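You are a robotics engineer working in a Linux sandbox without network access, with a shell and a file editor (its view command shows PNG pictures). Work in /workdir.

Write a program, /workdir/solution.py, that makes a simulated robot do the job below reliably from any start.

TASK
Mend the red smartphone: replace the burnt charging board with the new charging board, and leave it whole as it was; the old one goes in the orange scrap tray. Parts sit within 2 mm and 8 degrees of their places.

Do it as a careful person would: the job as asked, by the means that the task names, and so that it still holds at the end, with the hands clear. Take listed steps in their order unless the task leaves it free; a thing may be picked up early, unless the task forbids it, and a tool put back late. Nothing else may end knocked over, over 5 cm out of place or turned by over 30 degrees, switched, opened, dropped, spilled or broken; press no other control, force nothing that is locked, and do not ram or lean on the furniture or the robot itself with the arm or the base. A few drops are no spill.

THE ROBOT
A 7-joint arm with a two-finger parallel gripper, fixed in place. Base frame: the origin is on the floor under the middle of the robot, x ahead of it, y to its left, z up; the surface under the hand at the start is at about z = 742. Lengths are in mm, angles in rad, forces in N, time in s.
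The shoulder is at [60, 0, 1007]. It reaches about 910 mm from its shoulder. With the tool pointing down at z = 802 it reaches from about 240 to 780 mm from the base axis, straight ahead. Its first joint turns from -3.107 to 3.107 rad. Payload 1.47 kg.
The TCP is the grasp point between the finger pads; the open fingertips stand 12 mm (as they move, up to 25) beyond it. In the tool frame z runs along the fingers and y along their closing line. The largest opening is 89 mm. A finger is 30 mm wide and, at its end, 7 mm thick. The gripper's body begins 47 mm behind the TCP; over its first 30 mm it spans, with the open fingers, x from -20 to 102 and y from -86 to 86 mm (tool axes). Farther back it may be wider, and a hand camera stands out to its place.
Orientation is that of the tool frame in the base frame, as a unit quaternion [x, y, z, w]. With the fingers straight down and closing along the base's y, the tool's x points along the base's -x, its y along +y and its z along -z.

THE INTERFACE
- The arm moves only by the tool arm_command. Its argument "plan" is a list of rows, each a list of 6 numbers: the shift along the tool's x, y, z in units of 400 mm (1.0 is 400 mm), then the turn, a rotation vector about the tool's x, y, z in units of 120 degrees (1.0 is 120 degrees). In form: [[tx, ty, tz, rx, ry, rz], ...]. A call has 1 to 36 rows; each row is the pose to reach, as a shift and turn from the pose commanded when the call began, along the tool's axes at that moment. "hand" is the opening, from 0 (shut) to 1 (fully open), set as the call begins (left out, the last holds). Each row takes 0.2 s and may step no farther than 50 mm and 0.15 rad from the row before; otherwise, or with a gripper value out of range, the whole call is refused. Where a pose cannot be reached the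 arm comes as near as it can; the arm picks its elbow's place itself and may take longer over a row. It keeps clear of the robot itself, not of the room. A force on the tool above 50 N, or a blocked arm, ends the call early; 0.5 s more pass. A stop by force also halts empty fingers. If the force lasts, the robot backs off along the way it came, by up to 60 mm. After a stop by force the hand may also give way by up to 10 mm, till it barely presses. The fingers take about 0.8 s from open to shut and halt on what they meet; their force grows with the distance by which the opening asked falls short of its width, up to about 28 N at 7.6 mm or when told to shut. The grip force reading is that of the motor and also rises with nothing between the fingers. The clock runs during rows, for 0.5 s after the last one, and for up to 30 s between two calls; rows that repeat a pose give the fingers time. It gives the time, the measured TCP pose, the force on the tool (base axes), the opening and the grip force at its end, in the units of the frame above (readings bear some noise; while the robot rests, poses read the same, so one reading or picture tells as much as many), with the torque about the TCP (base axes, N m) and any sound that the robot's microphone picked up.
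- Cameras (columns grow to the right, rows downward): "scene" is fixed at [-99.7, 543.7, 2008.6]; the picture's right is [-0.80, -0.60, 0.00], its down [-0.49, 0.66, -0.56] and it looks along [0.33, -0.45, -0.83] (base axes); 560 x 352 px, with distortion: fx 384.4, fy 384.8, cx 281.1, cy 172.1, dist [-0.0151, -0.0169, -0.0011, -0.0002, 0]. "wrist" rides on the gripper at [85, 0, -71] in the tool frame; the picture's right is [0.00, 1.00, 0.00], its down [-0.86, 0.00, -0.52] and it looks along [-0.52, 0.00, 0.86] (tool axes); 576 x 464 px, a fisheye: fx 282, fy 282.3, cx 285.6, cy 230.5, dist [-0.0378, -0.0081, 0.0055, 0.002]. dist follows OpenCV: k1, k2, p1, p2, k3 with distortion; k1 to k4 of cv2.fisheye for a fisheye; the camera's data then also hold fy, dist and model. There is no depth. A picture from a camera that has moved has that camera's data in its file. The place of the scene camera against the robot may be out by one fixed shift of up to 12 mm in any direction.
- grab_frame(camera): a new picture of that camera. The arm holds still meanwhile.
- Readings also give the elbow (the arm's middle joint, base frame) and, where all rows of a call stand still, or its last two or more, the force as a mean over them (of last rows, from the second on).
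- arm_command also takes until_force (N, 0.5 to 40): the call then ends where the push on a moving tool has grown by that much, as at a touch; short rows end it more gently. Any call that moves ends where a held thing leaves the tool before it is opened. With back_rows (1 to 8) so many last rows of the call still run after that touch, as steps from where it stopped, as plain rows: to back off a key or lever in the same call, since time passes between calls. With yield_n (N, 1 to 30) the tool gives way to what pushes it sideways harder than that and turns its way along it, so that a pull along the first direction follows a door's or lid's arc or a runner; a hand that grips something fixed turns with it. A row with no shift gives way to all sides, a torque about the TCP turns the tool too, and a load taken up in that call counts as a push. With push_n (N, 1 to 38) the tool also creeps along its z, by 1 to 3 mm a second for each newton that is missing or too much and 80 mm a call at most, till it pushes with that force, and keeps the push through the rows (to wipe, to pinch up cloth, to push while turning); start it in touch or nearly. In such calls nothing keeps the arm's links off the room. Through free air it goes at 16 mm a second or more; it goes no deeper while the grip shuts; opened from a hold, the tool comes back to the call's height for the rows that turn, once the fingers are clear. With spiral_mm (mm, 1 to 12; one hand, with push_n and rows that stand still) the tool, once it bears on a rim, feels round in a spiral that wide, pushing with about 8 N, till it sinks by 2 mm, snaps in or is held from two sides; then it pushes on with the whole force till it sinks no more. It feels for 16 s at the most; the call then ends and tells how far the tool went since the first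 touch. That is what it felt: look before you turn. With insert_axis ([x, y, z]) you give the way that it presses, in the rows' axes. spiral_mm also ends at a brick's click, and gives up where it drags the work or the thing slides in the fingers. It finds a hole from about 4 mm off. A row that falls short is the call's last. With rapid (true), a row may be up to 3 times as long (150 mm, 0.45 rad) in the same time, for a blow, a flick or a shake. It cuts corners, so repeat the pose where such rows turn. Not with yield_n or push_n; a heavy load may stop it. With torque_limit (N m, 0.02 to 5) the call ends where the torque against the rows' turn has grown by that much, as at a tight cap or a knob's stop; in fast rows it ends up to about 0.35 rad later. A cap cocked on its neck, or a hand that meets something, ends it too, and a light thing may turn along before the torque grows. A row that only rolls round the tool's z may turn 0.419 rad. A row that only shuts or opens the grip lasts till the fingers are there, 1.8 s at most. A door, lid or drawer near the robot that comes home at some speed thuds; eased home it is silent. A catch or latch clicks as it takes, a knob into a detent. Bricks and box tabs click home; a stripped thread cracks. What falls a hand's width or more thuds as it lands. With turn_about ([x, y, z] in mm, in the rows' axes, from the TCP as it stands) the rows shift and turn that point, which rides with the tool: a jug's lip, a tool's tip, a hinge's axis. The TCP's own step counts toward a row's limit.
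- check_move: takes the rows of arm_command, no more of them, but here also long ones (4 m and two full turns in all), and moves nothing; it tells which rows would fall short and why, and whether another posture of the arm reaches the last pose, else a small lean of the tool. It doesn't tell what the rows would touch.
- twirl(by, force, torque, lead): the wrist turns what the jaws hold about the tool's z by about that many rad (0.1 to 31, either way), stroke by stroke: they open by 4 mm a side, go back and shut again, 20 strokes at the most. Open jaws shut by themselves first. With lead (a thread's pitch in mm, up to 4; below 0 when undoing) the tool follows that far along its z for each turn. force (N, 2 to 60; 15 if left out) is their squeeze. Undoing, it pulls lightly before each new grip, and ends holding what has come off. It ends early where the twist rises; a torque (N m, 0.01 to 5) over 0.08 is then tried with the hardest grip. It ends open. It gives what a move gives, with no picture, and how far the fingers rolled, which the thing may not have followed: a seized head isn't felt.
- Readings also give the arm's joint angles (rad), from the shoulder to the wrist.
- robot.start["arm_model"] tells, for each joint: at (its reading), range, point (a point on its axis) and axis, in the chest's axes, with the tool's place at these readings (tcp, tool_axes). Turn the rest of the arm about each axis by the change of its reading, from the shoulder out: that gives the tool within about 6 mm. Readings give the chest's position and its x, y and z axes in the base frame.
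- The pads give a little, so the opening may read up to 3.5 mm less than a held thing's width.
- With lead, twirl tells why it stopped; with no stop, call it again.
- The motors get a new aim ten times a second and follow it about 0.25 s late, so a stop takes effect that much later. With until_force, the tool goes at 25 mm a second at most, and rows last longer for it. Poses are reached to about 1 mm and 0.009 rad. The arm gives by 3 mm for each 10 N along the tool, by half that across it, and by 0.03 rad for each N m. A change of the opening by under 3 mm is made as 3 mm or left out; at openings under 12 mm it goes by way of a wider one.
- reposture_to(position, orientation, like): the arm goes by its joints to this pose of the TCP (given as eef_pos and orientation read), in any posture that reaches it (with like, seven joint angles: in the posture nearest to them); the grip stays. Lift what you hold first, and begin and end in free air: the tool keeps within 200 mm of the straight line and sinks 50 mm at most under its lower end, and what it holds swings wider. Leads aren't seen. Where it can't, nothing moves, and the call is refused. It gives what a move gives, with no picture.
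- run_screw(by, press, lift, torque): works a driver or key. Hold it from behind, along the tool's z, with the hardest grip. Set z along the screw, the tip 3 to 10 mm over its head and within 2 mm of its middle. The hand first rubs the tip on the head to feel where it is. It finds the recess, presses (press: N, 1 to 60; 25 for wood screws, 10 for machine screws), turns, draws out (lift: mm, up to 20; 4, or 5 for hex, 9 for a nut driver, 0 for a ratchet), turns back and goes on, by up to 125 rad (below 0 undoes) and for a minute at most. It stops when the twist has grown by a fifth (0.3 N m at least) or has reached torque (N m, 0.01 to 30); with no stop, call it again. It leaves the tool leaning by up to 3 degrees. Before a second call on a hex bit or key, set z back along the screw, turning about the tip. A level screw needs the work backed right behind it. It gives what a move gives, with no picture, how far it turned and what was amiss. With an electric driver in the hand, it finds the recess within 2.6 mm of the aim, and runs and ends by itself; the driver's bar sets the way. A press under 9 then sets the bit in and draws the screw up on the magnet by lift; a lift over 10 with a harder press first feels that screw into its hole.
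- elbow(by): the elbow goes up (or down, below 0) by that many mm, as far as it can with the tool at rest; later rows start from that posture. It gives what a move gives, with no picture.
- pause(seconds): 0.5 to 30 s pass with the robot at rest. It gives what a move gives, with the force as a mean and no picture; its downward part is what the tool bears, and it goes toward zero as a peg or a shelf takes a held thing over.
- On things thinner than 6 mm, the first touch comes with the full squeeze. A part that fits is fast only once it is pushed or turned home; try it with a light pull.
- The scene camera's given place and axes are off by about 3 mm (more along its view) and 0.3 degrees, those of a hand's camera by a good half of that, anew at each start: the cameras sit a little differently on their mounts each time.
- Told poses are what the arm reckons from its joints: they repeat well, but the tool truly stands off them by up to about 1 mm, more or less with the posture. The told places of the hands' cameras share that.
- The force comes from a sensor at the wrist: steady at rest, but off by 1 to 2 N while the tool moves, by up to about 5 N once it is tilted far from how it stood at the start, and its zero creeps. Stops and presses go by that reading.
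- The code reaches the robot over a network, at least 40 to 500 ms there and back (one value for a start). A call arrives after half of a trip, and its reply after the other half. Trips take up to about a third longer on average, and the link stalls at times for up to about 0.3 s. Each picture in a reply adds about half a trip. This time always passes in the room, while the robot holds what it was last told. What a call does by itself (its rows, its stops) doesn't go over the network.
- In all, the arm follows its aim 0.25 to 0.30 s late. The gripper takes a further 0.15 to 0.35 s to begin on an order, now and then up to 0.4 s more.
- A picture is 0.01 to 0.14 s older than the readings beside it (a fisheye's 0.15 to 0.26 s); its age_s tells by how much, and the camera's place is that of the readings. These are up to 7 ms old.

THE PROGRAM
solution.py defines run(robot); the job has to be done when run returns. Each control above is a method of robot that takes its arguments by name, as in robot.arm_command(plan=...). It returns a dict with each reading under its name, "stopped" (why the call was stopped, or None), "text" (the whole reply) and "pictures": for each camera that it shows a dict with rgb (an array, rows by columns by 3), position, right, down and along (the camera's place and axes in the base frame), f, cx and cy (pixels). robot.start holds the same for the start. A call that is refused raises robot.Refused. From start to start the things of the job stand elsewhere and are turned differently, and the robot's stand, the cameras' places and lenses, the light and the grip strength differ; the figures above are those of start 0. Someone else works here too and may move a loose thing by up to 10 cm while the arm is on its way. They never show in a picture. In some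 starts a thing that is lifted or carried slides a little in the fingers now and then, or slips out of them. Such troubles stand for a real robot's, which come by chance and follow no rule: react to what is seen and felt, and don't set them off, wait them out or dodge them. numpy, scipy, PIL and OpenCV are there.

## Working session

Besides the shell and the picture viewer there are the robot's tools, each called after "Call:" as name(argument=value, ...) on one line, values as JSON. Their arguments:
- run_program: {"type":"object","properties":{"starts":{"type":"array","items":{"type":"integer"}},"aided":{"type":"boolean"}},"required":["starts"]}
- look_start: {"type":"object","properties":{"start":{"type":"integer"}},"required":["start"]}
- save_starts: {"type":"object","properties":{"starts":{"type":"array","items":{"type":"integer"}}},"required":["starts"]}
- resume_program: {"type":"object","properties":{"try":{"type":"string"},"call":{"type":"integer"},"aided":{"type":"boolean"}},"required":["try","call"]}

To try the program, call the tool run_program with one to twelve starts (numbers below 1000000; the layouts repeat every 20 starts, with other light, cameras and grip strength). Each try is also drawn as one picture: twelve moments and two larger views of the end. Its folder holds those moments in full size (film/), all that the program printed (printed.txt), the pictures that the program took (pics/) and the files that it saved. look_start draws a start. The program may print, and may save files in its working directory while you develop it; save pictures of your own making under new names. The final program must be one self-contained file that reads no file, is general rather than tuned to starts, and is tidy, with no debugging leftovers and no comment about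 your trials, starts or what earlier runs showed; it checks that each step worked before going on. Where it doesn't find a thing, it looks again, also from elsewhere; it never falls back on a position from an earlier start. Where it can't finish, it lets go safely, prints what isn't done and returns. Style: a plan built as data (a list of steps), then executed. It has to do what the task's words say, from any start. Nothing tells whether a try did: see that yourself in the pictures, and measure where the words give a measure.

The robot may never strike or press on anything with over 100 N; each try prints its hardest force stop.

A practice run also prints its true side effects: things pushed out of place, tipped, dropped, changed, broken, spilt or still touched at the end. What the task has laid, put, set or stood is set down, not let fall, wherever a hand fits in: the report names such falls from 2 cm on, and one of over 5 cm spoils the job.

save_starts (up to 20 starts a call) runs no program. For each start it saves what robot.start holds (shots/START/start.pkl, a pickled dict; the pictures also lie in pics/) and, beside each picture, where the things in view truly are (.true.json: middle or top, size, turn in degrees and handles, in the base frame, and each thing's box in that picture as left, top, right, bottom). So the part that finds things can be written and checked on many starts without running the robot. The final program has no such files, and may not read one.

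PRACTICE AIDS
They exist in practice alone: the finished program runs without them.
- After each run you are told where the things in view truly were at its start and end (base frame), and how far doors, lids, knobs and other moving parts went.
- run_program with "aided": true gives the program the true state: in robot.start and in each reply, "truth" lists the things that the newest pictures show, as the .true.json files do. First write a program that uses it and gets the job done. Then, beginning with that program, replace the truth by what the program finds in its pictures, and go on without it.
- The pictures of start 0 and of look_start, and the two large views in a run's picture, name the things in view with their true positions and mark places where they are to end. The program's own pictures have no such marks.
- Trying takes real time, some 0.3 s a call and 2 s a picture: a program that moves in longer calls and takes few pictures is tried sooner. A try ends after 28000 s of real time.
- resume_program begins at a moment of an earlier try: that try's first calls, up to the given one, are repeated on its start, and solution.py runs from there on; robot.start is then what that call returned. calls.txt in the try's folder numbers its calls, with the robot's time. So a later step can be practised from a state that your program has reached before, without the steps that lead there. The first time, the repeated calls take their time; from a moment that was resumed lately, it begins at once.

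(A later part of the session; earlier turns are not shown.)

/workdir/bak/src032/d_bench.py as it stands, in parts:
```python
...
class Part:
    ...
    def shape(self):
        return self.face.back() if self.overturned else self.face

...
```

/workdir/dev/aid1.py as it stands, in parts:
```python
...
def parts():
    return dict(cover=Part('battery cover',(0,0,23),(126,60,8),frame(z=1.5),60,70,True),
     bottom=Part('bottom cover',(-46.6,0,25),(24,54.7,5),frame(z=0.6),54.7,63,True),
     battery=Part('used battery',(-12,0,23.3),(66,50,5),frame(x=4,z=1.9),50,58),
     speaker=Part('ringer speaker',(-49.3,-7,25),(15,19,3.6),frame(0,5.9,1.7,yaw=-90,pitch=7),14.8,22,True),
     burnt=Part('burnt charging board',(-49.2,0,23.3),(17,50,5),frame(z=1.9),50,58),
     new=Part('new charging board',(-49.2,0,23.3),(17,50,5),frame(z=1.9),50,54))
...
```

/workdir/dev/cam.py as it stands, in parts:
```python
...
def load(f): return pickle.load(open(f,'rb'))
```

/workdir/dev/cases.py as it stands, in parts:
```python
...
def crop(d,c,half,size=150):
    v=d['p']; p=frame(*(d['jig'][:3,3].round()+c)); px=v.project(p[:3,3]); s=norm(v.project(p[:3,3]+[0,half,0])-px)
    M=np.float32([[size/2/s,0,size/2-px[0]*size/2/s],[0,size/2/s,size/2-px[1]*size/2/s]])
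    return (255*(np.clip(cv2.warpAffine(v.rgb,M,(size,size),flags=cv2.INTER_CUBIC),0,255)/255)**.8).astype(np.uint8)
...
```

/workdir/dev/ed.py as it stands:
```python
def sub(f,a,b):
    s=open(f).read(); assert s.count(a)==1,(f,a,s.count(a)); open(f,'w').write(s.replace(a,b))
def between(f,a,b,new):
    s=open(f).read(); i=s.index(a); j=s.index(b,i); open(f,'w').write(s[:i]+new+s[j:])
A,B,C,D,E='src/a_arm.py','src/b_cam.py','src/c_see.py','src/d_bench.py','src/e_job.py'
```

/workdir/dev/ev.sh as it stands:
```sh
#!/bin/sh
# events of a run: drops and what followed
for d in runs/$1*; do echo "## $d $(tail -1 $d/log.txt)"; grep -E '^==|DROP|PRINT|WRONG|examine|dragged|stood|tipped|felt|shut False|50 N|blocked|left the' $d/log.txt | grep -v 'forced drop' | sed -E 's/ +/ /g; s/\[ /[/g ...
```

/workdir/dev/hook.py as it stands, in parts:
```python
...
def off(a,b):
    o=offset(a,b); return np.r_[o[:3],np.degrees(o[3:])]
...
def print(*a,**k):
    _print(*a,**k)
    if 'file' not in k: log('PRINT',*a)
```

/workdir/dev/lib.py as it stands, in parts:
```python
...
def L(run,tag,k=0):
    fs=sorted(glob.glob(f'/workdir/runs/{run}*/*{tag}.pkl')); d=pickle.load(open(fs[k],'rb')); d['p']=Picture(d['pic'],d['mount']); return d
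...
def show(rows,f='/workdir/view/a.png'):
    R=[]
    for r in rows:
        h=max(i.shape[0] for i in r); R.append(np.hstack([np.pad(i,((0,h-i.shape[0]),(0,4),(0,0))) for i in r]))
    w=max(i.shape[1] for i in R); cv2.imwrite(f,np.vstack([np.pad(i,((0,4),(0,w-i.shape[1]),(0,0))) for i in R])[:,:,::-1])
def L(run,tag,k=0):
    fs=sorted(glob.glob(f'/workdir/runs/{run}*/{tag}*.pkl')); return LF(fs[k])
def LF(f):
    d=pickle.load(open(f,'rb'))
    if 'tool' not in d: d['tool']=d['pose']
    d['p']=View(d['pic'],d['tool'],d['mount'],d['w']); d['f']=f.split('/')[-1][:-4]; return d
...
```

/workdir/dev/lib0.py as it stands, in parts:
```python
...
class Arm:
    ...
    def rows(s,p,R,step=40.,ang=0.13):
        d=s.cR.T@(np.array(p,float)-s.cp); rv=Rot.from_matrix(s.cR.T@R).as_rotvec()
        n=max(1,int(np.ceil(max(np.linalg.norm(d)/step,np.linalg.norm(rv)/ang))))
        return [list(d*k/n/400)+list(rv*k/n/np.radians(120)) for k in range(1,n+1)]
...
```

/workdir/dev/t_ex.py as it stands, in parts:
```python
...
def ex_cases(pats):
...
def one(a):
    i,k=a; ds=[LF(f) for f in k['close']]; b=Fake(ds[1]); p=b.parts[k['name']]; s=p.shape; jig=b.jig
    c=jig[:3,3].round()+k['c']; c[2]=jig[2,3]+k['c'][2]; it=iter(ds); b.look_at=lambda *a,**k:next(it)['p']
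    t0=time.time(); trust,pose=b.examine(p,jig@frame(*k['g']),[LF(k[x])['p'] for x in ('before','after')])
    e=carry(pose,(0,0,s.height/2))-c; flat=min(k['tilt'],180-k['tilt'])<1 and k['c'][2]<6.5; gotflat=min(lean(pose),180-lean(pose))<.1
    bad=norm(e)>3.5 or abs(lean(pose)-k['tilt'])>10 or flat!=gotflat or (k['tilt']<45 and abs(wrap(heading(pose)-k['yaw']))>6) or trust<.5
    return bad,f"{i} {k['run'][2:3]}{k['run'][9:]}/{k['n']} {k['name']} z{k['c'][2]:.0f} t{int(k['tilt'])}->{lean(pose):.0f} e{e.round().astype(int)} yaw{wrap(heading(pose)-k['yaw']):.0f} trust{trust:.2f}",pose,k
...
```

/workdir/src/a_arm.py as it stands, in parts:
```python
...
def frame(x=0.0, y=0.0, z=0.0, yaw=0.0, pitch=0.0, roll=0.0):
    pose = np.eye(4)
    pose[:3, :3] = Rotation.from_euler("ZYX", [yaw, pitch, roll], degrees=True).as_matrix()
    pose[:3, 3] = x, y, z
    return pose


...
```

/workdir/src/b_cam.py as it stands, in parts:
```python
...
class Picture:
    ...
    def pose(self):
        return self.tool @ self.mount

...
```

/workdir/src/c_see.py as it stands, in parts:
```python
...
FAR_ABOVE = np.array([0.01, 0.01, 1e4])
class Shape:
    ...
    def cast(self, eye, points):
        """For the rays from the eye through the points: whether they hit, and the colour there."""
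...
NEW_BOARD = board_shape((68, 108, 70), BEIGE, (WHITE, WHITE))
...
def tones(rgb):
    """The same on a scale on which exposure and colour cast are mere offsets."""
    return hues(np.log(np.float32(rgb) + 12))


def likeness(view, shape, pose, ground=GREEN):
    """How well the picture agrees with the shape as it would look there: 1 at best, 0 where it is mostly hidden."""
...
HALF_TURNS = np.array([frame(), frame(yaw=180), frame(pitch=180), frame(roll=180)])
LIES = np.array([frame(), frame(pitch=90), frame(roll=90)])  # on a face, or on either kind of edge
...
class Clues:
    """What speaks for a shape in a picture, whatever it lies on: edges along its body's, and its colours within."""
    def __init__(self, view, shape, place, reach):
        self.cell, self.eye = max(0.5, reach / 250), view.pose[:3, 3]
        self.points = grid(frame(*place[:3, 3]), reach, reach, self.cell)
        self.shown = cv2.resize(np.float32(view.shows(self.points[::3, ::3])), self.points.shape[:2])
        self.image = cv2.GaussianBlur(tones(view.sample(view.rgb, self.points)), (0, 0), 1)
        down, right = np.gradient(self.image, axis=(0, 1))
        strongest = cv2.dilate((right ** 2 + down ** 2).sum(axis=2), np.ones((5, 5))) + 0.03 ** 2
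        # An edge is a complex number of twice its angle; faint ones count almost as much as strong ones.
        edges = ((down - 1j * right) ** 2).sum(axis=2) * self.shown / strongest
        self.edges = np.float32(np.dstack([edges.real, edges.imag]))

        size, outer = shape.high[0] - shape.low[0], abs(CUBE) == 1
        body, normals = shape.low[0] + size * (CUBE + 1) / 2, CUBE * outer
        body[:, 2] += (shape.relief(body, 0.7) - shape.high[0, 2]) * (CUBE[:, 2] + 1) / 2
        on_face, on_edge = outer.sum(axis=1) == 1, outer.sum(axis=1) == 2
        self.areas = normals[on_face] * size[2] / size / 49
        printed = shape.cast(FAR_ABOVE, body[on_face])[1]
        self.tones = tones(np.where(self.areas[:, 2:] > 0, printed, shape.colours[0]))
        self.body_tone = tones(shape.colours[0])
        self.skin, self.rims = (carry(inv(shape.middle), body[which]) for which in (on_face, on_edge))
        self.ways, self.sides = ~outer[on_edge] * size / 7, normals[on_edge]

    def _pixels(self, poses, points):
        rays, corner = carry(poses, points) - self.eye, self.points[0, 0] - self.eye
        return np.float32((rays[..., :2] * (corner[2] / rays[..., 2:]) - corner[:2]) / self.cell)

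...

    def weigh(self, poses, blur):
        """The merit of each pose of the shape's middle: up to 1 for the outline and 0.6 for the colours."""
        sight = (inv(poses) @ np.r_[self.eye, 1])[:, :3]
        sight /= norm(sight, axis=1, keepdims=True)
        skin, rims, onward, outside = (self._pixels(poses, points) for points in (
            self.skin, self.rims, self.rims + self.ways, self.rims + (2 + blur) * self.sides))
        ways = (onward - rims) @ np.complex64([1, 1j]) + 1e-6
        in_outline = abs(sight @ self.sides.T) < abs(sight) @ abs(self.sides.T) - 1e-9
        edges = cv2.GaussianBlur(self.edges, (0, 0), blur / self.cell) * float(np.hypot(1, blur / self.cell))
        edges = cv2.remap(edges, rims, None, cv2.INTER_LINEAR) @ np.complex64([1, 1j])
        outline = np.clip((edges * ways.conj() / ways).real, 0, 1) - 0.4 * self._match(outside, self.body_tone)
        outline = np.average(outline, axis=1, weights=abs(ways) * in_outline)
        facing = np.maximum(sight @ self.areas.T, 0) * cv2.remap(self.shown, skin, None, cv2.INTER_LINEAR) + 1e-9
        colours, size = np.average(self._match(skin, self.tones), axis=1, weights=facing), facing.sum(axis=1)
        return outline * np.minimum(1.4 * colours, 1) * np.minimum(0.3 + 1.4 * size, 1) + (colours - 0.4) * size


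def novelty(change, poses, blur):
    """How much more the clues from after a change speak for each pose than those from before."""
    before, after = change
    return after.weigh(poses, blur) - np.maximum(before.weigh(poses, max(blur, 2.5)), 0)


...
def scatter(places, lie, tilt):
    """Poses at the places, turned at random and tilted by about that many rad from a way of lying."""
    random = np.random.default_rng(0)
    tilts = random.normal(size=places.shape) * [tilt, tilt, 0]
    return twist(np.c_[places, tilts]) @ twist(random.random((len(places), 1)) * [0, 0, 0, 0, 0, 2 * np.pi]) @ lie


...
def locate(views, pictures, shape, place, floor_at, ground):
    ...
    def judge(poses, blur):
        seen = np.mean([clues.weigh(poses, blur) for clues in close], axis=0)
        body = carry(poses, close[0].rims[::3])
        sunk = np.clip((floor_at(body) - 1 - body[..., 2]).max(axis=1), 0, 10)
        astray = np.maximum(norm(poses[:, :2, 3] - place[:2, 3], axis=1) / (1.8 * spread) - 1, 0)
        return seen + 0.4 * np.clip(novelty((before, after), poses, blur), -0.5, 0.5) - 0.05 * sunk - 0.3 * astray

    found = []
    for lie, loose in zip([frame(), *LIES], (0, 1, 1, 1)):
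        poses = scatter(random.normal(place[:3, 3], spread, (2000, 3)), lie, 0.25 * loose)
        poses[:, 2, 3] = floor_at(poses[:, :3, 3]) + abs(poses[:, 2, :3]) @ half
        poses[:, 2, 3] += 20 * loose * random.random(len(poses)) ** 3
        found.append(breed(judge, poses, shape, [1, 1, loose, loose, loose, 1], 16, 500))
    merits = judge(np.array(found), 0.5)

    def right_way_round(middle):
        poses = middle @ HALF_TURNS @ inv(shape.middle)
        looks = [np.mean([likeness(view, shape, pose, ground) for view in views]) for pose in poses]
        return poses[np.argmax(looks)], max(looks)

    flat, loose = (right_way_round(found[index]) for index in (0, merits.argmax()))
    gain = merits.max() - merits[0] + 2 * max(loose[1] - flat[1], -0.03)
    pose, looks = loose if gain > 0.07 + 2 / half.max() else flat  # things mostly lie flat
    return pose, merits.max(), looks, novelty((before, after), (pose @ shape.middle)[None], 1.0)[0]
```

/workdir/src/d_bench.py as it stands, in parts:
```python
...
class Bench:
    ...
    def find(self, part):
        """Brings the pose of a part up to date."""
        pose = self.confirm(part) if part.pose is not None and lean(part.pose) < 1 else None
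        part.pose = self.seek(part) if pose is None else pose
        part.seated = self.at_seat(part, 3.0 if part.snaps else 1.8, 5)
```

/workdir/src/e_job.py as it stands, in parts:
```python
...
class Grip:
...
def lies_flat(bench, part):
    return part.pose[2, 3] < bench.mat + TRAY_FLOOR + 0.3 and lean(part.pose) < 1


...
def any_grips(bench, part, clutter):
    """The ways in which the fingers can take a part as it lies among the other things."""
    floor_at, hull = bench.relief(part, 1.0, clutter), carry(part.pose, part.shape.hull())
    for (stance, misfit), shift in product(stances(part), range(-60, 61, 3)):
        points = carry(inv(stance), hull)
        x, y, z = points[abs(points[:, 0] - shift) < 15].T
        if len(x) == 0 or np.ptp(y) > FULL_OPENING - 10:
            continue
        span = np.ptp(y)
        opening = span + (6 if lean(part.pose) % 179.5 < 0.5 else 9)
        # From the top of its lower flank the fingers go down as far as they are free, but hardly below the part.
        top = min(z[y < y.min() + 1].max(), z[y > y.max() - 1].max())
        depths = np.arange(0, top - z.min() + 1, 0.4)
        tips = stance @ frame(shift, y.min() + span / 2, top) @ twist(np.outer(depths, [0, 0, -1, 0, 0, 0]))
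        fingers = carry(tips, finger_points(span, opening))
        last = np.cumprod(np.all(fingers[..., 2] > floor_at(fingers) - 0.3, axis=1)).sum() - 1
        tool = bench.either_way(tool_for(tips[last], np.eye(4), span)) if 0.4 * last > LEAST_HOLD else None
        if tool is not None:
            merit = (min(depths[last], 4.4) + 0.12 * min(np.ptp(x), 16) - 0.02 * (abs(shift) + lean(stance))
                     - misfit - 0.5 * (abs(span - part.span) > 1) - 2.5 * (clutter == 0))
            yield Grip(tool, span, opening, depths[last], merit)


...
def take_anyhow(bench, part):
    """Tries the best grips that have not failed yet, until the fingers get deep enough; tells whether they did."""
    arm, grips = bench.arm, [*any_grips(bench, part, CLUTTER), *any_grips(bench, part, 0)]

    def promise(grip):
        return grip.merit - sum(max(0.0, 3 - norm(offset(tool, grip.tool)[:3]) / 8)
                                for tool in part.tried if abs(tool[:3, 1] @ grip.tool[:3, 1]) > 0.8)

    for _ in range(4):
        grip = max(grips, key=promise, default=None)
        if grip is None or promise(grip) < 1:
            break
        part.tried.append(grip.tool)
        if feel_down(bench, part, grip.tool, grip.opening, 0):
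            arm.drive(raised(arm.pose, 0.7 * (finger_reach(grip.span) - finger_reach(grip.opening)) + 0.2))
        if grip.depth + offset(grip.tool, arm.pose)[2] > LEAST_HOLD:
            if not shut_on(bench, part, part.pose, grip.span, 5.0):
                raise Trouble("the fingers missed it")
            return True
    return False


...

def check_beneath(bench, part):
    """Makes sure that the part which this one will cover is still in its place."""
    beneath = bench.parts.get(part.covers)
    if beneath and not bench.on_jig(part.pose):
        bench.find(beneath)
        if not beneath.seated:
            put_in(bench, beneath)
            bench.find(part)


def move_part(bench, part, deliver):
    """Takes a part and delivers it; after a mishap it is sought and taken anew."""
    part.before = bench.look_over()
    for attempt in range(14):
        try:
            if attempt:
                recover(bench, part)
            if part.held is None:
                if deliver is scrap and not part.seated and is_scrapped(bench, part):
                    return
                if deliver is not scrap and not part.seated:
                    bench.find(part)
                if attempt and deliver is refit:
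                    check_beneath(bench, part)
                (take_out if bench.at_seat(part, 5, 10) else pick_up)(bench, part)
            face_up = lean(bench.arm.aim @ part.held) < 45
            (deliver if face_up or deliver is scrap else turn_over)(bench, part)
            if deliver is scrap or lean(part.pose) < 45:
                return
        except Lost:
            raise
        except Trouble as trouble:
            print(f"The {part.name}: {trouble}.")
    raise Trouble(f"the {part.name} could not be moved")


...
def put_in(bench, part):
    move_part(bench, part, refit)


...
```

Call:
run_program(starts=[141,142,145,147,149,151,154,156], aided=true)

```text
start 141: the program ran to its end; ended at 876 s after 438 calls; force stops 0; side effects: none; picture: runs/037_start141/film.png
truly, at the start (base frame, mm): new charging board middle [495.0, 122.0, 744.0], turned -96.0 degrees; battery cover middle [470.0, 300.0, 769.0], turned -90.0 degrees; orange scrap tray top [400.0, 168.0, 746.0], turned -14.0 degrees; white plug middle [444.0, 42.0, 746.0], turned 0.0 degrees; black plug middle [396.0, 44.0, 748.0], turned 0.0 degrees; yellow plug middle [348.0, 44.0, 748.0], turned 0.0 degrees; scrap tray middle [400.0, 168.0, 752.0], turned -14.0 degrees; red plug middle [300.0, 44.0, 748.0], turned 0.0 degrees
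truly, at the end (base frame, mm): battery cover middle [470.0, 300.0, 769.0], turned -90.0 degrees; burnt charging board middle [402.0, 162.0, 748.0], turned -108.0 degrees; orange scrap tray top [402.0, 168.0, 746.0], turned -15.0 degrees; scrap tray middle [402.0, 168.0, 752.0], turned -15.0 degrees; black plug middle [396.0, 44.0, 748.0], turned 0.0 degrees; white plug middle [444.0, 42.0, 746.0], turned 0.0 degrees; yellow plug middle [348.0, 44.0, 748.0], turned 0.0 degrees; red plug middle [300.0, 44.0, 748.0], turned 0.0 degrees; leaflet middle [745.0, 404.0, 873.0], turned -92.0 degrees
The burnt board: forced drop.
The burnt board: the fingers missed it.
The new board: forced drop.
The new board: it has to be taken anew.
The battery: forced drop.
The battery: it has to be taken anew.
The bottom cover: forced drop.
The phone is whole again with the new charging board, and the burnt one lies in the scrap tray.

start 142: the program ran to its end; ended at 953 s after 538 calls; force stops 0; side effects: none; picture: runs/037_start142/film.png
truly, at the start (base frame, mm): new charging board middle [502.0, 229.0, 744.0], turned -83.0 degrees; battery cover middle [470.0, 350.0, 769.0], turned -90.0 degrees; orange scrap tray top [390.0, 207.0, 746.0], turned 75.0 degrees; white plug middle [444.0, 92.0, 746.0], turned 0.0 degrees; black plug middle [396.0, 94.0, 748.0], turned 0.0 degrees; yellow plug middle [348.0, 94.0, 748.0], turned 0.0 degrees; red plug middle [300.0, 94.0, 748.0], turned 0.0 degrees; scrap tray middle [390.0, 207.0, 752.0], turned 75.0 degrees; wiring chart middle [826.0, -120.0, 873.0], turned -90.0 degrees
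truly, at the end (base frame, mm): battery cover middle [470.0, 350.0, 769.0], turned -90.0 degrees; burnt charging board middle [389.0, 209.0, 748.0], turned -105.0 degrees; orange scrap tray top [390.0, 207.0, 746.0], turned 75.0 degrees; scrap tray middle [390.0, 207.0, 752.0], turned 75.0 degrees; black plug middle [396.0, 94.0, 748.0], turned 0.0 degrees; white plug middle [444.0, 92.0, 746.0], turned 0.0 degrees; yellow plug middle [348.0, 94.0, 748.0], turned 0.0 degrees; red plug middle [300.0, 94.0, 748.0], turned 0.0 degrees; leaflet middle [788.0, 370.0, 873.0], turned -94.0 degrees
The bottom cover: forced drop.
The battery: forced drop.
The speaker: forced drop.
The burnt board: forced drop.
The new board: forced drop.
The new board: it has to be taken anew.
The speaker: forced drop.
The speaker: it has to be taken anew.
The battery: forced drop.
The battery: it has to be taken anew.
The bottom cover: forced drop.
The bottom cover: it has to be taken anew.
The phone is whole again with the new charging board, and the burnt one lies in the scrap tray.

start 145: the program ran to its end; ended at 1013 s after 503 calls; force stops 0; side effects: none; picture: runs/037_start145/film.png
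truly, at the start (base frame, mm): new charging board middle [542.0, 169.0, 744.0], turned -103.0 degrees; battery cover middle [570.0, 350.0, 769.0], turned -90.0 degrees; orange scrap tray top [465.0, 232.0, 746.0], turned -90.0 degrees; red plug middle [400.0, 94.0, 748.0], turned 0.0 degrees; yellow plug middle [448.0, 94.0, 748.0], turned 0.0 degrees; black plug middle [496.0, 94.0, 748.0], turned 0.0 degrees; white plug middle [544.0, 92.0, 746.0], turned 0.0 degrees; scrap tray middle [465.0, 232.0, 752.0], turned -90.0 degrees
truly, at the end (base frame, mm): battery cover middle [570.0, 350.0, 769.0], turned -90.0 degrees; burnt charging board middle [464.0, 230.0, 748.0], turned -90.0 degrees; orange scrap tray top [465.0, 232.0, 746.0], turned -90.0 degrees; scrap tray middle [465.0, 232.0, 752.0], turned -90.0 degrees; black plug middle [496.0, 94.0, 748.0], turned 0.0 degrees; yellow plug middle [448.0, 94.0, 748.0], turned 0.0 degrees; white plug middle [544.0, 92.0, 746.0], turned 0.0 degrees; red plug middle [400.0, 94.0, 748.0], turned 0.0 degrees; leaflet middle [844.0, 443.0, 873.0], turned -88.0 degrees
The bottom cover: forced drop.
The battery: forced drop.
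The speaker: forced drop.
The battery: forced drop.
The battery: it has to be taken anew.
The bottom cover: forced drop.
The bottom cover: the fingers missed it.
The bottom cover: it has to be taken anew.
The battery cover: forced drop.
The battery cover: it has to be taken anew.
The phone is whole again with the new charging board, and the burnt one lies in the scrap tray.

start 147: the program ran to its end; ended at 551 s after 242 calls; force stops 0; side effects: none; picture: runs/037_start147/film.png
truly, at the start (base frame, mm): new charging board middle [663.0, 246.0, 744.0], turned -105.0 degrees; battery cover middle [620.0, 400.0, 769.0], turned -90.0 degrees; orange scrap tray top [554.0, 269.0, 746.0], turned -99.0 degrees; red plug middle [450.0, 144.0, 748.0], turned 0.0 degrees; yellow plug middle [498.0, 144.0, 748.0], turned 0.0 degrees; black plug middle [546.0, 144.0, 748.0], turned 0.0 degrees; scrap tray middle [554.0, 269.0, 752.0], turned -99.0 degrees; white plug middle [594.0, 142.0, 746.0], turned 0.0 degrees
truly, at the end (base frame, mm): new charging board middle [608.0, 345.0, 750.0], turned 172.0 degrees; used battery middle [501.0, 526.0, 744.0], turned -90.0 degrees; ringer speaker middle [578.0, 478.0, 744.0], turned -89.0 degrees; bottom cover middle [478.0, 286.0, 744.0], turned -90.0 degrees; battery cover middle [482.0, 407.0, 746.0], turned 0.0 degrees; burnt charging board middle [554.0, 271.0, 748.0], turned -9.0 degrees; orange scrap tray top [551.0, 269.0, 746.0], turned -99.0 degrees; scrap tray middle [551.0, 269.0, 752.0], turned -99.0 degrees; leaflet middle [889.0, 557.0, 873.0], turned -87.0 degrees; black plug middle [546.0, 144.0, 748.0], turned 0.0 degrees; yellow plug middle [498.0, 144.0, 748.0],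 turned 0.0 degrees; white plug middle [594.0, 142.0, 746.0], turned 0.0 degrees; red plug middle [450.0, 144.0, 748.0], turned 0.0 degrees
The burnt board: forced drop.
The new board: forced drop.
Stopped, since the new board is nowhere to be seen. Not done: put in: new board; put in: speaker; put in: battery; put in: bottom cover; put in: battery cover; throw out: burnt board.

start 149: the program ran to its end; ended at 695 s after 393 calls; force stops 0; side effects: none; picture: runs/037_start149/film.png
truly, at the start (base frame, mm): new charging board middle [549.0, 173.0, 744.0], turned -85.0 degrees; battery cover middle [570.0, 350.0, 769.0], turned -90.0 degrees; orange scrap tray top [675.0, 228.0, 746.0], turned 2.0 degrees; red plug middle [400.0, 94.0, 748.0], turned 0.0 degrees; yellow plug middle [448.0, 94.0, 748.0], turned 0.0 degrees; black plug middle [496.0, 94.0, 748.0], turned 0.0 degrees; white plug middle [544.0, 92.0, 746.0], turned 0.0 degrees; scrap tray middle [675.0, 228.0, 752.0], turned 2.0 degrees
truly, at the end (base frame, mm): battery cover middle [570.0, 350.0, 769.0], turned -90.0 degrees; burnt charging board middle [666.0, 229.0, 748.0], turned -178.0 degrees; orange scrap tray top [675.0, 228.0, 746.0], turned 2.0 degrees; scrap tray middle [675.0, 228.0, 752.0], turned 2.0 degrees; white plug middle [544.0, 92.0, 746.0], turned 0.0 degrees; black plug middle [496.0, 94.0, 748.0], turned 0.0 degrees; leaflet middle [885.0, 361.0, 873.0], turned -93.0 degrees; yellow plug middle [448.0, 94.0, 748.0], turned 0.0 degrees; red plug middle [400.0, 94.0, 748.0], turned 0.0 degrees; wiring chart middle [926.0, -120.0, 873.0], turned -90.0 degrees
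The bottom cover: forced drop.
The speaker: forced drop.
The burnt board: forced drop.
The speaker: forced drop.
The bottom cover: forced drop.
The phone is whole again with the new charging board, and the burnt one lies in the scrap tray.

start 151: the program ran to its end; ended at 1662 s after 648 calls; force stops 0; side effects: none; picture: runs/037_start151/film.png
truly, at the start (base frame, mm): new charging board middle [468.0, 189.0, 744.0], turned -84.0 degrees; battery cover middle [470.0, 300.0, 769.0], turned -90.0 degrees; orange scrap tray top [365.0, 182.0, 746.0], turned -90.0 degrees; scrap tray middle [365.0, 182.0, 752.0], turned -90.0 degrees; leaflet middle [746.0, 325.0, 873.0], turned -95.0 degrees; black plug middle [396.0, 44.0, 748.0], turned 0.0 degrees; white plug middle [444.0, 42.0, 746.0], turned 0.0 degrees; yellow plug middle [348.0, 44.0, 748.0], turned 0.0 degrees; red plug middle [300.0, 44.0, 748.0], turned 0.0 degrees
truly, at the end (base frame, mm): used battery middle [458.0, 300.0, 768.0], turned -90.0 degrees; bottom cover middle [423.0, 300.0, 769.0], turned -90.0 degrees; battery cover middle [443.0, 345.0, 761.0], turned -88.0 degrees; burnt charging board middle [365.0, 181.0, 748.0], turned -90.0 degrees; orange scrap tray top [365.0, 182.0, 746.0], turned -90.0 degrees; leaflet middle [746.0, 325.0, 873.0], turned -95.0 degrees; scrap tray middle [365.0, 182.0, 752.0], turned -90.0 degrees; white plug middle [444.0, 42.0, 746.0], turned 0.0 degrees; black plug middle [396.0, 44.0, 748.0], turned 0.0 degrees; yellow plug middle [348.0, 44.0, 748.0], turned 0.0 degrees
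The battery cover: forced drop.
The speaker: forced drop.
The burnt board: forced drop.
The new board: it has to be taken anew.
The new board: forced drop.
The new board: the fingers missed it.
The new board: it slipped out of the fingers.
The battery: forced drop.
The battery: the fingers missed it.
The battery: the fingers missed it.
The battery: it has to be taken anew.
The bottom cover: forced drop.
The bottom cover: it has to be taken anew.
The battery cover: forced drop.
Stopped, since the bottom cover is nowhere to be seen. Not done: put in: battery cover; throw out: burnt board.

start 154: the program ran to its end; ended at 634 s after 380 calls; force stops 0; side effects: none; picture: runs/037_start154/film.png
truly, at the start (base frame, mm): new charging board middle [568.0, 138.0, 744.0], turned -96.0 degrees; battery cover middle [570.0, 300.0, 769.0], turned -90.0 degrees; orange scrap tray top [461.0, 203.0, 746.0], turned 161.0 degrees
truly, at the end (base frame, mm): battery cover middle [570.0, 300.0, 769.0], turned -90.0 degrees; burnt charging board middle [460.0, 203.0, 748.0], turned 161.0 degrees; orange scrap tray top [461.0, 203.0, 746.0], turned 161.0 degrees; scrap tray middle [461.0, 203.0, 752.0], turned 161.0 degrees; yellow plug middle [448.0, 44.0, 748.0], turned 0.0 degrees; black plug middle [496.0, 44.0, 748.0], turned 0.0 degrees; red plug middle [400.0, 44.0, 748.0], turned 0.0 degrees; white plug middle [544.0, 42.0, 746.0], turned 0.0 degrees; leaflet middle [858.0, 367.0, 873.0], turned -96.0 degrees
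The bottom cover: forced drop.
The battery: forced drop.
The speaker: forced drop.
The new board: forced drop.
The new board: it has to be taken anew.
The phone is whole again with the new charging board, and the burnt one lies in the scrap tray.

start 156: the program ran to its end; ended at 1323 s after 599 calls; force stops 0; side effects: none; picture: runs/037_start156/film.png
truly, at the start (base frame, mm): new charging board middle [518.0, 271.0, 744.0], turned -55.0 degrees; battery cover middle [570.0, 400.0, 769.0], turned -90.0 degrees; orange scrap tray top [434.0, 433.0, 746.0], turned 87.0 degrees; scrap tray middle [434.0, 433.0, 752.0], turned 87.0 degrees; red plug middle [400.0, 144.0, 748.0], turned 0.0 degrees; yellow plug middle [448.0, 144.0, 748.0], turned 0.0 degrees; black plug middle [496.0, 144.0, 748.0], turned 0.0 degrees; white plug middle [544.0, 142.0, 746.0], turned 0.0 degrees
truly, at the end (base frame, mm): battery cover middle [570.0, 400.0, 769.0], turned -90.0 degrees; burnt charging board middle [447.0, 435.0, 748.0], turned -90.0 degrees; orange scrap tray top [434.0, 433.0, 746.0], turned 87.0 degrees; scrap tray middle [434.0, 433.0, 752.0], turned 87.0 degrees; yellow plug middle [448.0, 144.0, 748.0], turned 0.0 degrees; black plug middle [496.0, 144.0, 748.0], turned 0.0 degrees; red plug middle [400.0, 144.0, 748.0], turned 0.0 degrees; white plug middle [544.0, 142.0, 746.0], turned 0.0 degrees; leaflet middle [883.0, 396.0, 873.0], turned -81.0 degrees
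The bottom cover: forced drop.
The battery: forced drop.
The battery: it slipped out of the fingers.
The speaker: forced drop.
The speaker: it lay the wrong way up.
The burnt board: forced drop.
The new board: forced drop.
The new board: it slipped out of the fingers.
The new board: it has to be taken anew.
The battery: forced drop.
The battery: it has to be taken anew.
The bottom cover: forced drop.
The bottom cover: it has to be taken anew.
The phone is whole again with the new charging board, and the burnt one lies in the scrap tray.
```

```bash
cd /workdir && dev/ev.sh 037_start147 | cut -c1-150 | tail -22; dev/ev.sh 037_start151 | cut -c1-170; for k in 141 145 156; do dev/ev.sh 037_start$k | grep -E -A1 'missed|slipped' | cut -c1-200; done
```

```text
## runs/037_start147 end calls 242 t 551.1 cpu 207

 ex11 87 [62 84 -15] [43 -153 2 -14 0] T [43 -153 2] -15 0
== burnt board scrap DROP
 ex31 118 [104 44 86] [-26 -65 14 0 27] T [-27 -64 14] -1 29 f25:4
== new board refit DROP
 ex40 0 [46 0 3] [-7 -66 2 86 0] T [-12 -54 8] -98 90
 ex42 0 [48 -3 -2] [-77 122 2 -179 180] T [-12 -54 8] -98 90
 ex44 0 [46 -3 -4] [-76 126 2 0 180] T [-12 -54 8] -98 90
 ex46 0 [50 -2 0] [-24 -71 2 81 0] T [-12 -54 8] -98 90
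 ex50 0 [43 -2 -4] [-76 122 2 -179 180] T [-12 -54 8] -98 90
 ex52 0 [47 -2 -3] [-76 127 2 0 180] T [-12 -54 8] -98 90
 ex55 0 [43 -4 -5] [-76 122 2 179 180] T [-12 -54 8] -98 90
 ex58 0 [45 -2 -3] [-76 122 2 -179 180] T [-12 -54 8] -98 90
 ex60 0 [46 -3 -4] [-76 127 2 0 180] T [-12 -54 8] -98 90
 ex63 0 [45 -2 -4] [-76 122 2 179 180] T [-12 -54 8] -98 90
 ex65 0 [46 -2 -4] [-76 125 2 0 180] T [-12 -54 8] -98 90PRINT Stopped since the new board is nowhere to be seen. Not done: put in: new board; put in:

## runs/037_start151 end calls 648 t 1662.1 cpu 558

 ex11 88 [66 73 -13] [-1 -111 2 5 0] T [-2 -111 2] 6 0
== battery cover lay_aside DROP
 ex18 117 [93 77 84] [-36 7 32 -24 10] T [-36 8 32] -24 11 f68:1
== speaker lay_aside DROP f19:-3
== burnt board scrap DROP
 ex36 123 [107 53 62] [-52 -90 5 -1 35] T [-53 -90 2] 0 0 f59:-2
== new board refit> anew. f55:-23 DROP
 ex48 114 [93 70 64] [-39 -56 8 -13 11] T [-39 -57 7] -14 11 f25:-1 shut False w 8 off [0 7 -4 8 -8 89] F [-0 -0 0] z 5.92> the fingers missed it.
 ex51 114 [92 72 70] [-35 -57 8 -17 11] T [-36 -57 7] -16 11 f25:0 ! call 267 [] left the> it slipped out of the fingers.
 ex56 116 [89 88 64] [62 -92 2 1 0] T [62 -93 2] 2 0 f55:-21
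== battery refit DROP
 ex68 0 [3 12 0] [-91 -163 58 89 96] T [-9 -4 27] 0 0
 ex70 0 [74 38 0] [-4 -5 25 -1 0] T [-9 -4 27] 0 0
 ex72 0 [76 34 -1] [-4 -4 25 -1 0] T [-9 -4 27] 0 0
 ex74 55 [54 1 24] [-10 -7 45 92 140] T [-9 -4 27] 0 0 f75:1 shut False w 57 off [4 -2 25 -104 -104 -37] F [0 -0 0] z 46.68> the fingers missed it.
 ex77 0 [2 11 -1] [-94 -165 56 -82 81] T [-9 -4 27] 0 0
 ex79 0 [79 39 3] [-4 -5 25 -0 0] T [-9 -4 27] 0 0
 ex81 56 [53 8 14] [-5 -5 33 -89 2] T [-9 -4 27] 0 0 f59:2 shut False w 40 off [-0 0 0 -0 -0 0] F [0 -0 2] z 31.39> the fingers missed it.
 ex84 0 [2 4 -1] [-101 -163 68 -106 82] T [-10 -5 27] -1 0
 ex86 0 [74 39 3] [-5 -5 25 -2 0] T [-10 -5 27] -1 0
 ex88 80 [73 24 16] [-0 -3 25 0 0] T [-10 -5 27] -1 0
 ex90 0 [83 38 2] [-5 -5 25 -2 0] T [-10 -5 27] -1 0 f56:5
 ex95 174 [149 85 61] [-163 -2 2 -0 0] T [-168 -2 2] 0 0> anew. f55:-20
== bottom cover refit DROP
 ex105 168 [147 70 81] [-90 0 6 -0 34] T [-91 1 6] 0 33 f64:-5> anew. f59:-16
== battery cover refit DROP
 ex118 115 [90 85 104] [-26 45 20 2 32] T [-27 45 19] 2 31
 ex122 101 [93 24 22] [-45 -9 25 -176 165] T [-47 0 27] 0 0
== bottom cover refit
 ex126 0 [7 5 0] [-86 -158 52 -108 87] T [-47 0 27] 0 0
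 ex128 0 [10 13 -6] [-83 -159 53 81 99] T [-47 0 27] 0 0
 ex130 0 [10 -1 -9] [-83 -170 56 -80 73] T [-47 0 27] 0 0
 ex132 0 [84 15 -14] [-46 -9 27 -0 180] T [-47 0 27] 0 0
 ex135 0 [10 29 0] [-109 -122 6 176 0] T [-47 0 27] 0 0
 ex137 0 [9 30 0] [-110 -121 8 178 0] T [-47 0 27] 0 0
 ex139 0 [56 49 -10] [161 -12 2 0 180] T [-47 0 27] 0 0
 ex141 0 [55 49 -9] [162 1 2 -0 180] T [-47 0 27] 0 0
 ex144 0 [6 5 -2] [-84 -158 51 -109 93] T [-47 0 27] 0 0
 ex146 0 [8 12 -1] [-79 -159 54 -102 96] T [-47 0 27] 0 0
 ex148 0 [11 4 0] [-98 -173 53 73 100] T [-47 0 27] 0 0
 ex152 0 [27 46 -2] [68 128 31 75 74] T [-47 0 27] 0 0
 ex155 0 [17 42 -1] [-2 127 27 -78 57] T [-47 0 27] 0 0
 ex157 0 [8 5 0] [-87 -157 52 71 86] T [-47 0 27] 0 0
 ex159 0 [10 14 -4] [-83 -158 53 82 98] T [-47 0 27] 0 0
 ex161 0 [26 46 -2] [68 128 31 77 72] T [-47 0 27] 0 0PRINT Stopped since the bottom cover is nowhere to be seen. Not done: put in: battery cover; throw out: burnt board.

 ex31 104 [93 35 82] [-10 -89 15 -24 30] T [-11 -90 13] -23 156 f25:-2 shut False w 8 off [-0 -15 -5 -23 23 87] F [0 0 0] z 12.97> the fingers missed it.
 ex35 100 [89 35 66] [-10 -88 14 -18 30] T [-11 -90 12] -17 156 f25:4
 ex69 138 [127 36 71] [-36 -11 27 0 0] T [-37 -12 28] 1 5 f30:6 shut False w 15 off [-0 -16 -6 -7 7 89] F [0 0 2] z 25> the fingers missed it.
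 ex73 139 [127 40 59] [-31 -11 29 -0 6] T [-32 -12 28] -1 5 f64:0> anew. f59:-16
== battery lay_aside DROP f55:-21 ! call 134 [] left the> it slipped out of the fingers.
 ex33 168 [147 70 145] [-79 111 8 -10 8] T [-84 112 6] -11 8 f59:-3
--
== new board refit DROP f55:-21 ! call 322 [] left the> it slipped out of the fingers.
 ex66 113 [91 74 71] [-54 -57 7 7 12] T [-55 -57 7] 8 11 f25:1> anew. f55:-19
```

```bash
cd /workdir && for k in 141 151 154 142; do grep -A12 '== new board' runs/037_start$k/log.txt | grep -E 'felt|shut' | head -5 | cut -c1-90; echo; done; cd dev; cat > /tmp/v.py <<'E'
exec(open('cases.py').read().split("if __name__")[0])
print([f.split('/')[-1][:9] for f in sorted(glob.glob('/workdir/runs/037_start147/*.pkl'))][33:48])
r=[]
for t in ('034','038','039','040','045','046'):
    d=L('037_start147',t); r.append(crop(d,np.array((-12,-54,8),float),50,220))
show([r])
E
python3 /tmp/v.py
```

```text
  felt 55 [  24.38 -178.14   -5.76    0.  ] 1 19
  felt 56 [  24.38 -178.14   -5.76    0.  ] 0 7
  shut True w 49.9 off [-0.25 -0.44  1.33 -0.12 -0.11  0.18] F [0.73 0.05 0.54] z 0.0
  felt 55 [  25.81 -177.24   -1.97    0.  ] 1 31
  felt 56 [  25.81 -177.24   -1.97    0.  ] 0 -2

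  felt 55 [  -1.74 -111.18    5.86    0.  ] 1 46
  felt 22 [ -3.58 -93.27 -84.14   0.  ] 1 2
  shut True w 16.3 off [-0.3  18.35 -1.24  0.01 -0.13 90.06] F [-0.39 -0.31  0.7 ] z 0.0
  felt 55 [-33.   -86.61  -0.7    0.  ] 1 -23
  shut True w 49.9 off [ 0.02  0.15 -0.12 -0.11  0.   -0.13] F [-0.16 -0.76  0.41] z -0.18

  felt 55 [  -1.69 -162.94   -6.03    0.  ] 1 46
  felt 22 [  -1.06 -156.97  -96.03    0.  ] 0 3
  shut True w 16.3 off [-0.12  5.78 -1.27  0.    0.   90.08] F [0.02 0.11 1.59] z 0.0
  felt 55 [  -2.   -161.36    1.03    0.  ] 1 46
  felt 22 [  -1.89 -167.36  -88.97    0.  ] 0 3

  felt 55 [  31.8  -120.79    7.31    0.  ] 1 -20
  shut True w 50.1 off [ 0.12  0.46 -0.46  0.01 -0.11  0.04] F [ 0.26  0.44 -0.38] z 0.23
  shut True w 50.1 off [-0.2   0.47 -0.59 -0.12  0.23 -0.08] F [-0.26  0.13  0.79] z 23.3
  felt 55 [-91.44 118.07   0.02   0.  ] 1 -22

['034_confi', '035_look_', '036_confi', '037_confi', '038_look_', '039_exami', '040_exami', '041_exami', '042_exami', '043_exami', '044_exami', '045_exami', '046_exami', '047_overv', '048_overv']
```

View /workdir/view/a.png

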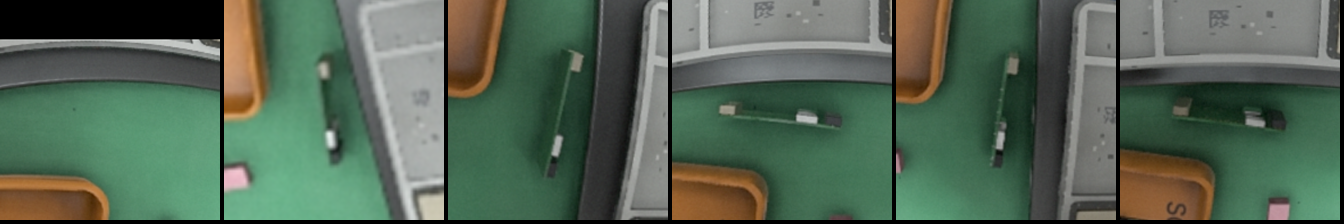

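```bash
cd /workdir && python3 - <<'E'
exec(open('dev/ed.py').read())
sub(C,'''        printed = shape.cast(FAR_ABOVE, body[on_face])[1]
        self.tones = tones(np.where(self.areas[:, 2:] > 0, printed, shape.colours[0]))
''','''        # Each point has the colour of the box that it lies on, or else that of the body.
        near = np.all((body[on_face, None] > shape.low - 0.7) & (body[on_face, None] < shape.high + 0.7), axis=-1)
        near[self.areas[:, 2] < 0, 1:] = False
        self.tones = tones(shape.colours[(near * np.arange(len(shape.colours))).max(axis=1)])
''')
sub(C,'''    def weigh(self, poses, blur):''','''    def skin_tones(self, pose):
        return cv2.remap(self.image, self._pixels(pose[None], self.skin), None, cv2.INTER_LINEAR)[0]

    def weigh(self, poses, blur):''')
sub(C,'''        sunk = np.clip((floor_at(body) - 1 - body[..., 2]).max(axis=1), 0, 10)
''','''        gap = (body[..., 2] - floor_at(body)).min(axis=1)
        unsound = np.minimum(abs(gap - np.clip(gap, -1, 8)), 10)  # it would be sunk in, or afloat
''')
sub(C,'''-0.5, 0.5) - 0.05 * sunk - 0.3 * astray''','''-0.5, 0.5) - 0.05 * unsound - 0.3 * astray''')
sub(C,'''    for lie, loose in zip([frame(), *LIES], (0, 1, 1, 1)):
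        poses = scatter(random.normal(place[:3, 3], spread, (2000, 3)), lie, 0.25 * loose)
''','''    for lie, tilt in zip([*LIES, frame(), frame()], (0, 0, 0, 0.25, 0.9)):
        poses, loose = scatter(random.normal(place[:3, 3], spread, (2000, 3)), lie, tilt), tilt > 0
''')
sub(C,'''    return pose, merits.max(), looks, novelty((before, after), (pose @ shape.middle)[None], 1.0)[0]
''','''    middle = pose @ shape.middle
    changed = np.mean(norm(after.skin_tones(middle) - before.skin_tones(middle), axis=1) > 0.15)
    if os.environ.get('V'): print(merits, flat[1], loose[1], novelty((before, after), middle[None], 1.0)[0], changed)
    return pose, merits.max(), looks, max(novelty((before, after), middle[None], 1.0)[0], changed * (merits.max() - 0.45))
''')
sub(E,'''        top = min(z[y < y.min() + 1].max(), z[y > y.max() - 1].max())
        depths = np.arange(0, top - z.min() + 1, 0.4)
''','''        top = min(z[y < y.min() + 0.7].max(), z[y > y.max() - 0.7].max())
        depths = np.arange(0, top - z.min() + 3, 0.4)
''')
sub(E,'but hardly below the part.','but little below the part.')
sub(E,'min(depths[last], 4.4) + 0.12','min(depths[last], 4.4) + 0.2 * min(depths[last], 8) + 0.12')
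sub(E,'promise(grip) < 1:','promise(grip) < 1.8:')
between(E,'def check_beneath(bench, part):','def move_part','''def check_beneath(bench, part):
    """Makes sure that a loose part which this one will cover is still in its place."""
    beneath = bench.parts.get(part.covers)
    if beneath and not beneath.snaps and lies_flat(bench, part):
        bench.find(beneath)
        if not beneath.seated:
            put_in(bench, beneath)
            bench.find(part)


''')
E
cd dev; export RUNS="034 036 037"; python3 - <<'E'
exec(open('t_ex.py').read().split("if __name__")[0])
C=ex_cases("034 036 037".split()); print(len(C),[(i,k['run'][-3:],k['n']) for i,k in enumerate(C) if k['run'] in('037_start147','037_start151','036_start139') and k['n']>20])
E
```

```text
104 [(49, '139', 30), (50, '139', 42), (51, '139', 48), (52, '139', 53), (53, '139', 59), (54, '139', 72), (55, '139', 91), (56, '139', 103), (57, '139', 108), (58, '139', 113), (59, '139', 126), (75, '147', 31), (76, '147', 46), (82, '151', 36), (83, '151', 48), (84, '151', 56), (85, '151', 70), (86, '151', 95), (87, '151', 105), (88, '151', 118), (89, '151', 122), (90, '151', 132)]
```

```bash
cd /workdir/dev; sed -i "s/flat=min(k\['tilt'\],180-k\['tilt'\])<1 and k\['c'\]\[2\]<6.5; gotflat=min(lean(pose),180-lean(pose))<.1/flat=min(k['tilt'],180-k['tilt'])<1 and k['c'][2]<6.5; gotflat=min(lean(pose),180-lean(pose))<.1 and pose[2,3]-b.mat<10/" t_ex.py; export RUNS="034 036 037"; V=1 python3 t_ex.py 76; V=1 python3 t_ex.py 85;  V=1 python3 t_ex.py 51;  V=1 python3 t_ex.py 90; (python3 t_ex.py > /tmp/ex.out 2>&1 &) ; sleep 500; cat /tmp/ex.out
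```

```text
[0.34 0.11 0.06 0.45 0.45] -0.013150322949513793 -0.04477406479418278 0.00018023287457846998 0.07142857142857142
BAD 76 7147/46 new board z8 t90->0 e[ -4 -19  -6] yaw176 trust0.00
1 bad 1
[0.64 0.27 0.26 0.75 0.73] 0.3991393446922302 0.35390207171440125 -0.02157825773333588 0.7142857142857143
 85 7151/70 battery z27 t0->0 e[ 0  0 -1] yaw2 trust0.87
1 bad 0
BAD 51 6139/48 new board z7 t166->0 e[-6  2  0] yaw177 trust1.03
1 bad 1
BAD 90 7151/132 bottom cover z27 t0->180 e[  1 -10   1] yaw179 trust0.00
1 bad 1
```

```bash
sleep 240; cat /tmp/ex.out; cd /workdir/dev; cat > /tmp/t.py <<'E'
exec(open('t_ex.py').read().split("if __name__")[0])
k=ex_cases("034 036 037".split())[76]; ds=[LF(f) for f in k['close']]; jig=ds[0]['jig']; s=NEW_BOARD; print(k['g'])
pl=jig@frame(*k['c']); cl=[Clues(LF(f)['p'],s,pl,70) for f in k['close']+[k['before'],k['after']]]
P=np.array([jig@frame(*k['c'][:2]+[dx,dy],8.3,y+a)@frame(pitch=90) for y in (-98,82) for a in (-2,0,2) for dx in (-2,-1,0,1,2) for dy in (-2,-1,0,1,2)])
w=np.array([c.weigh(P,.5) for c in cl]); i=w[:2].mean(0).argmax(); print(w[:,i],off(jig,P[i]),norm(cl[3].skin_tones(P[i])-cl[2].skin_tones(P[i]),axis=1).mean())
print([likeness(d['p'],s,P[i]@inv(s.middle)) for d in ds])
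E
python3 /tmp/t.py
```

```text
BAD 10 4123/85 speaker z32 t126->180 e[ 3  4 -7] yaw180 trust1.40
BAD 12 4123/92 speaker z28 t166->180 e[ 0 -1 -3] yaw-179 trust1.30
BAD 51 6139/48 new board z7 t166->0 e[-6  2  0] yaw177 trust1.03
BAD 52 6139/53 new board z5 t174->0 e[-3  2  2] yaw-2 trust1.15
BAD 59 6139/126 bottom cover z5 t22->157 e[-2  0  4] yaw-179 trust1.76
BAD 61 7141/31 burnt board z13 t156->31 e[0 1 2] yaw-1 trust1.05
BAD 62 7141/41 burnt board z6 t180->160 e[-1 -1  4] yaw179 trust1.30
BAD 76 7147/46 new board z8 t90->0 e[ -4 -19  -6] yaw176 trust0.00
BAD 82 7151/36 burnt board z2 t0->36 e[ 0 -1  4] yaw-1 trust1.23
BAD 89 7151/122 battery cover z27 t0->32 e[19 44 -8] yaw2 trust1.18
BAD 90 7151/132 bottom cover z27 t0->180 e[  1 -10   1] yaw179 trust0.00
104 bad 11
[-13.28 -53.69   3.37]
[ 0.09  0.01 -0.12  0.03] [-13.   -55.     8.3  -61.86  73.72  61.86] 0.44241858
[-0.022599557414650917, -0.06943520158529282]
```

```bash
cd /workdir/dev; sed -i 's/@frame(pitch=90) for y/@frame(pitch=pp) for pp in (90,-90) for y/' /tmp/t.py; python3 /tmp/t.py; cat > /tmp/v.py <<'E'
exec(open('cases.py').read().split("if __name__")[0])
R=pickle.load(open('/tmp/ex.pkl','rb')); rows=[]
for i in (51,52,59,61,62,82):
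    k=R[i][3]; rows.append([crop(LF(f),k['c'],42,170) for f in k['close']])
show([sum(rows[:3],[]),sum(rows[3:],[])])
E
python3 /tmp/v.py
```

```text
[-13.28 -53.69   3.37]
[ 0.16  0.08 -0.12  0.13] [-12.   -55.     8.3  -75.13 -65.31 -75.13] 0.43550593
[0.40650877356529236, 0.6060388684272766]
```

View /workdir/view/a.png

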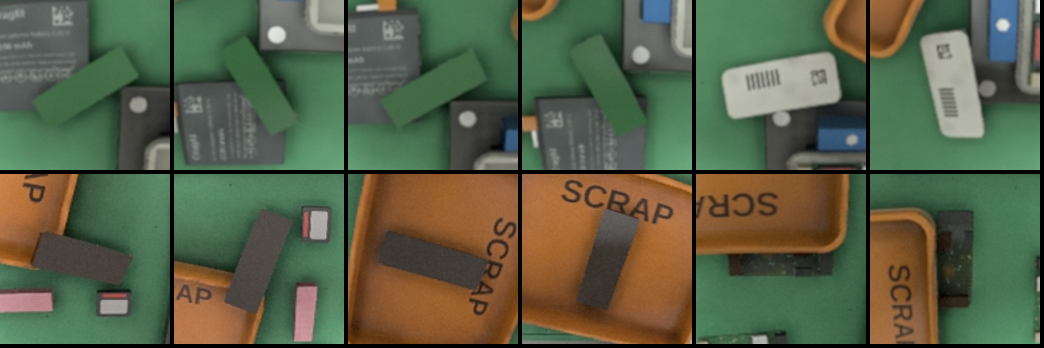

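```bash
cd /workdir && python3 - <<'E'
exec(open('dev/ed.py').read())
between(C,'    def right_way_round(middle):','    gain = ','''    def right_way_round(middle, pivot):
        turns = middle @ pivot @ HALF_TURNS @ inv(pivot)
        poses = turns @ inv(shape.middle)
        looks = np.array([np.mean([likeness(view, shape, pose, ground) for view in views]) for pose in poses])
        best = np.argmax(looks + judge(turns, 0.5))
        return poses[best], looks[best]

    in_body = frame(z=(shape.low[0, 2] + shape.high[0, 2] - shape.height) / 2)
    flat, loose = right_way_round(found[0], frame()), right_way_round(found[1 + merits[1:].argmax()], in_body)
''')
sub(C,'gain = merits.max() - merits[0]','gain = merits[1:].max() - merits[0]')
s=open(C).read(); i=s.index("    if os.environ"); j=s.index("\n",i)+1; open(C,'w').write(s[:i]+s[j:])
E
cd dev; export RUNS="034 035 036 037"; (python3 t_ex.py > /tmp/ex.out 2>&1 &) ; sleep 570; cat /tmp/ex.out
```

```text
(no output)
```

```bash
sleep 300; cat /tmp/ex.out
```

```text
BAD 10 4123/85 speaker z32 t126->180 e[ 3  4 -7] yaw-0 trust1.40
BAD 12 4123/92 speaker z28 t166->180 e[ 0 -1 -3] yaw1 trust1.30
BAD 76 6139/48 new board z7 t166->180 e[ 1 -1  0] yaw0 trust1.02
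BAD 77 6139/53 new board z5 t174->180 e[1 0 2] yaw1 trust1.13
BAD 86 7141/31 burnt board z13 t156->31 e[0 1 2] yaw-1 trust1.05
BAD 87 7141/41 burnt board z6 t180->20 e[-1 -1  4] yaw-1 trust1.29
BAD 101 7147/46 new board z8 t90->180 e[ -3 -16  -6] yaw0 trust0.42
BAD 114 7151/122 battery cover z27 t0->32 e[19 44 -8] yaw2 trust1.18
BAD 115 7151/132 bottom cover z27 t0->171 e[  1 -11   3] yaw-178 trust0.00
129 bad 9
```

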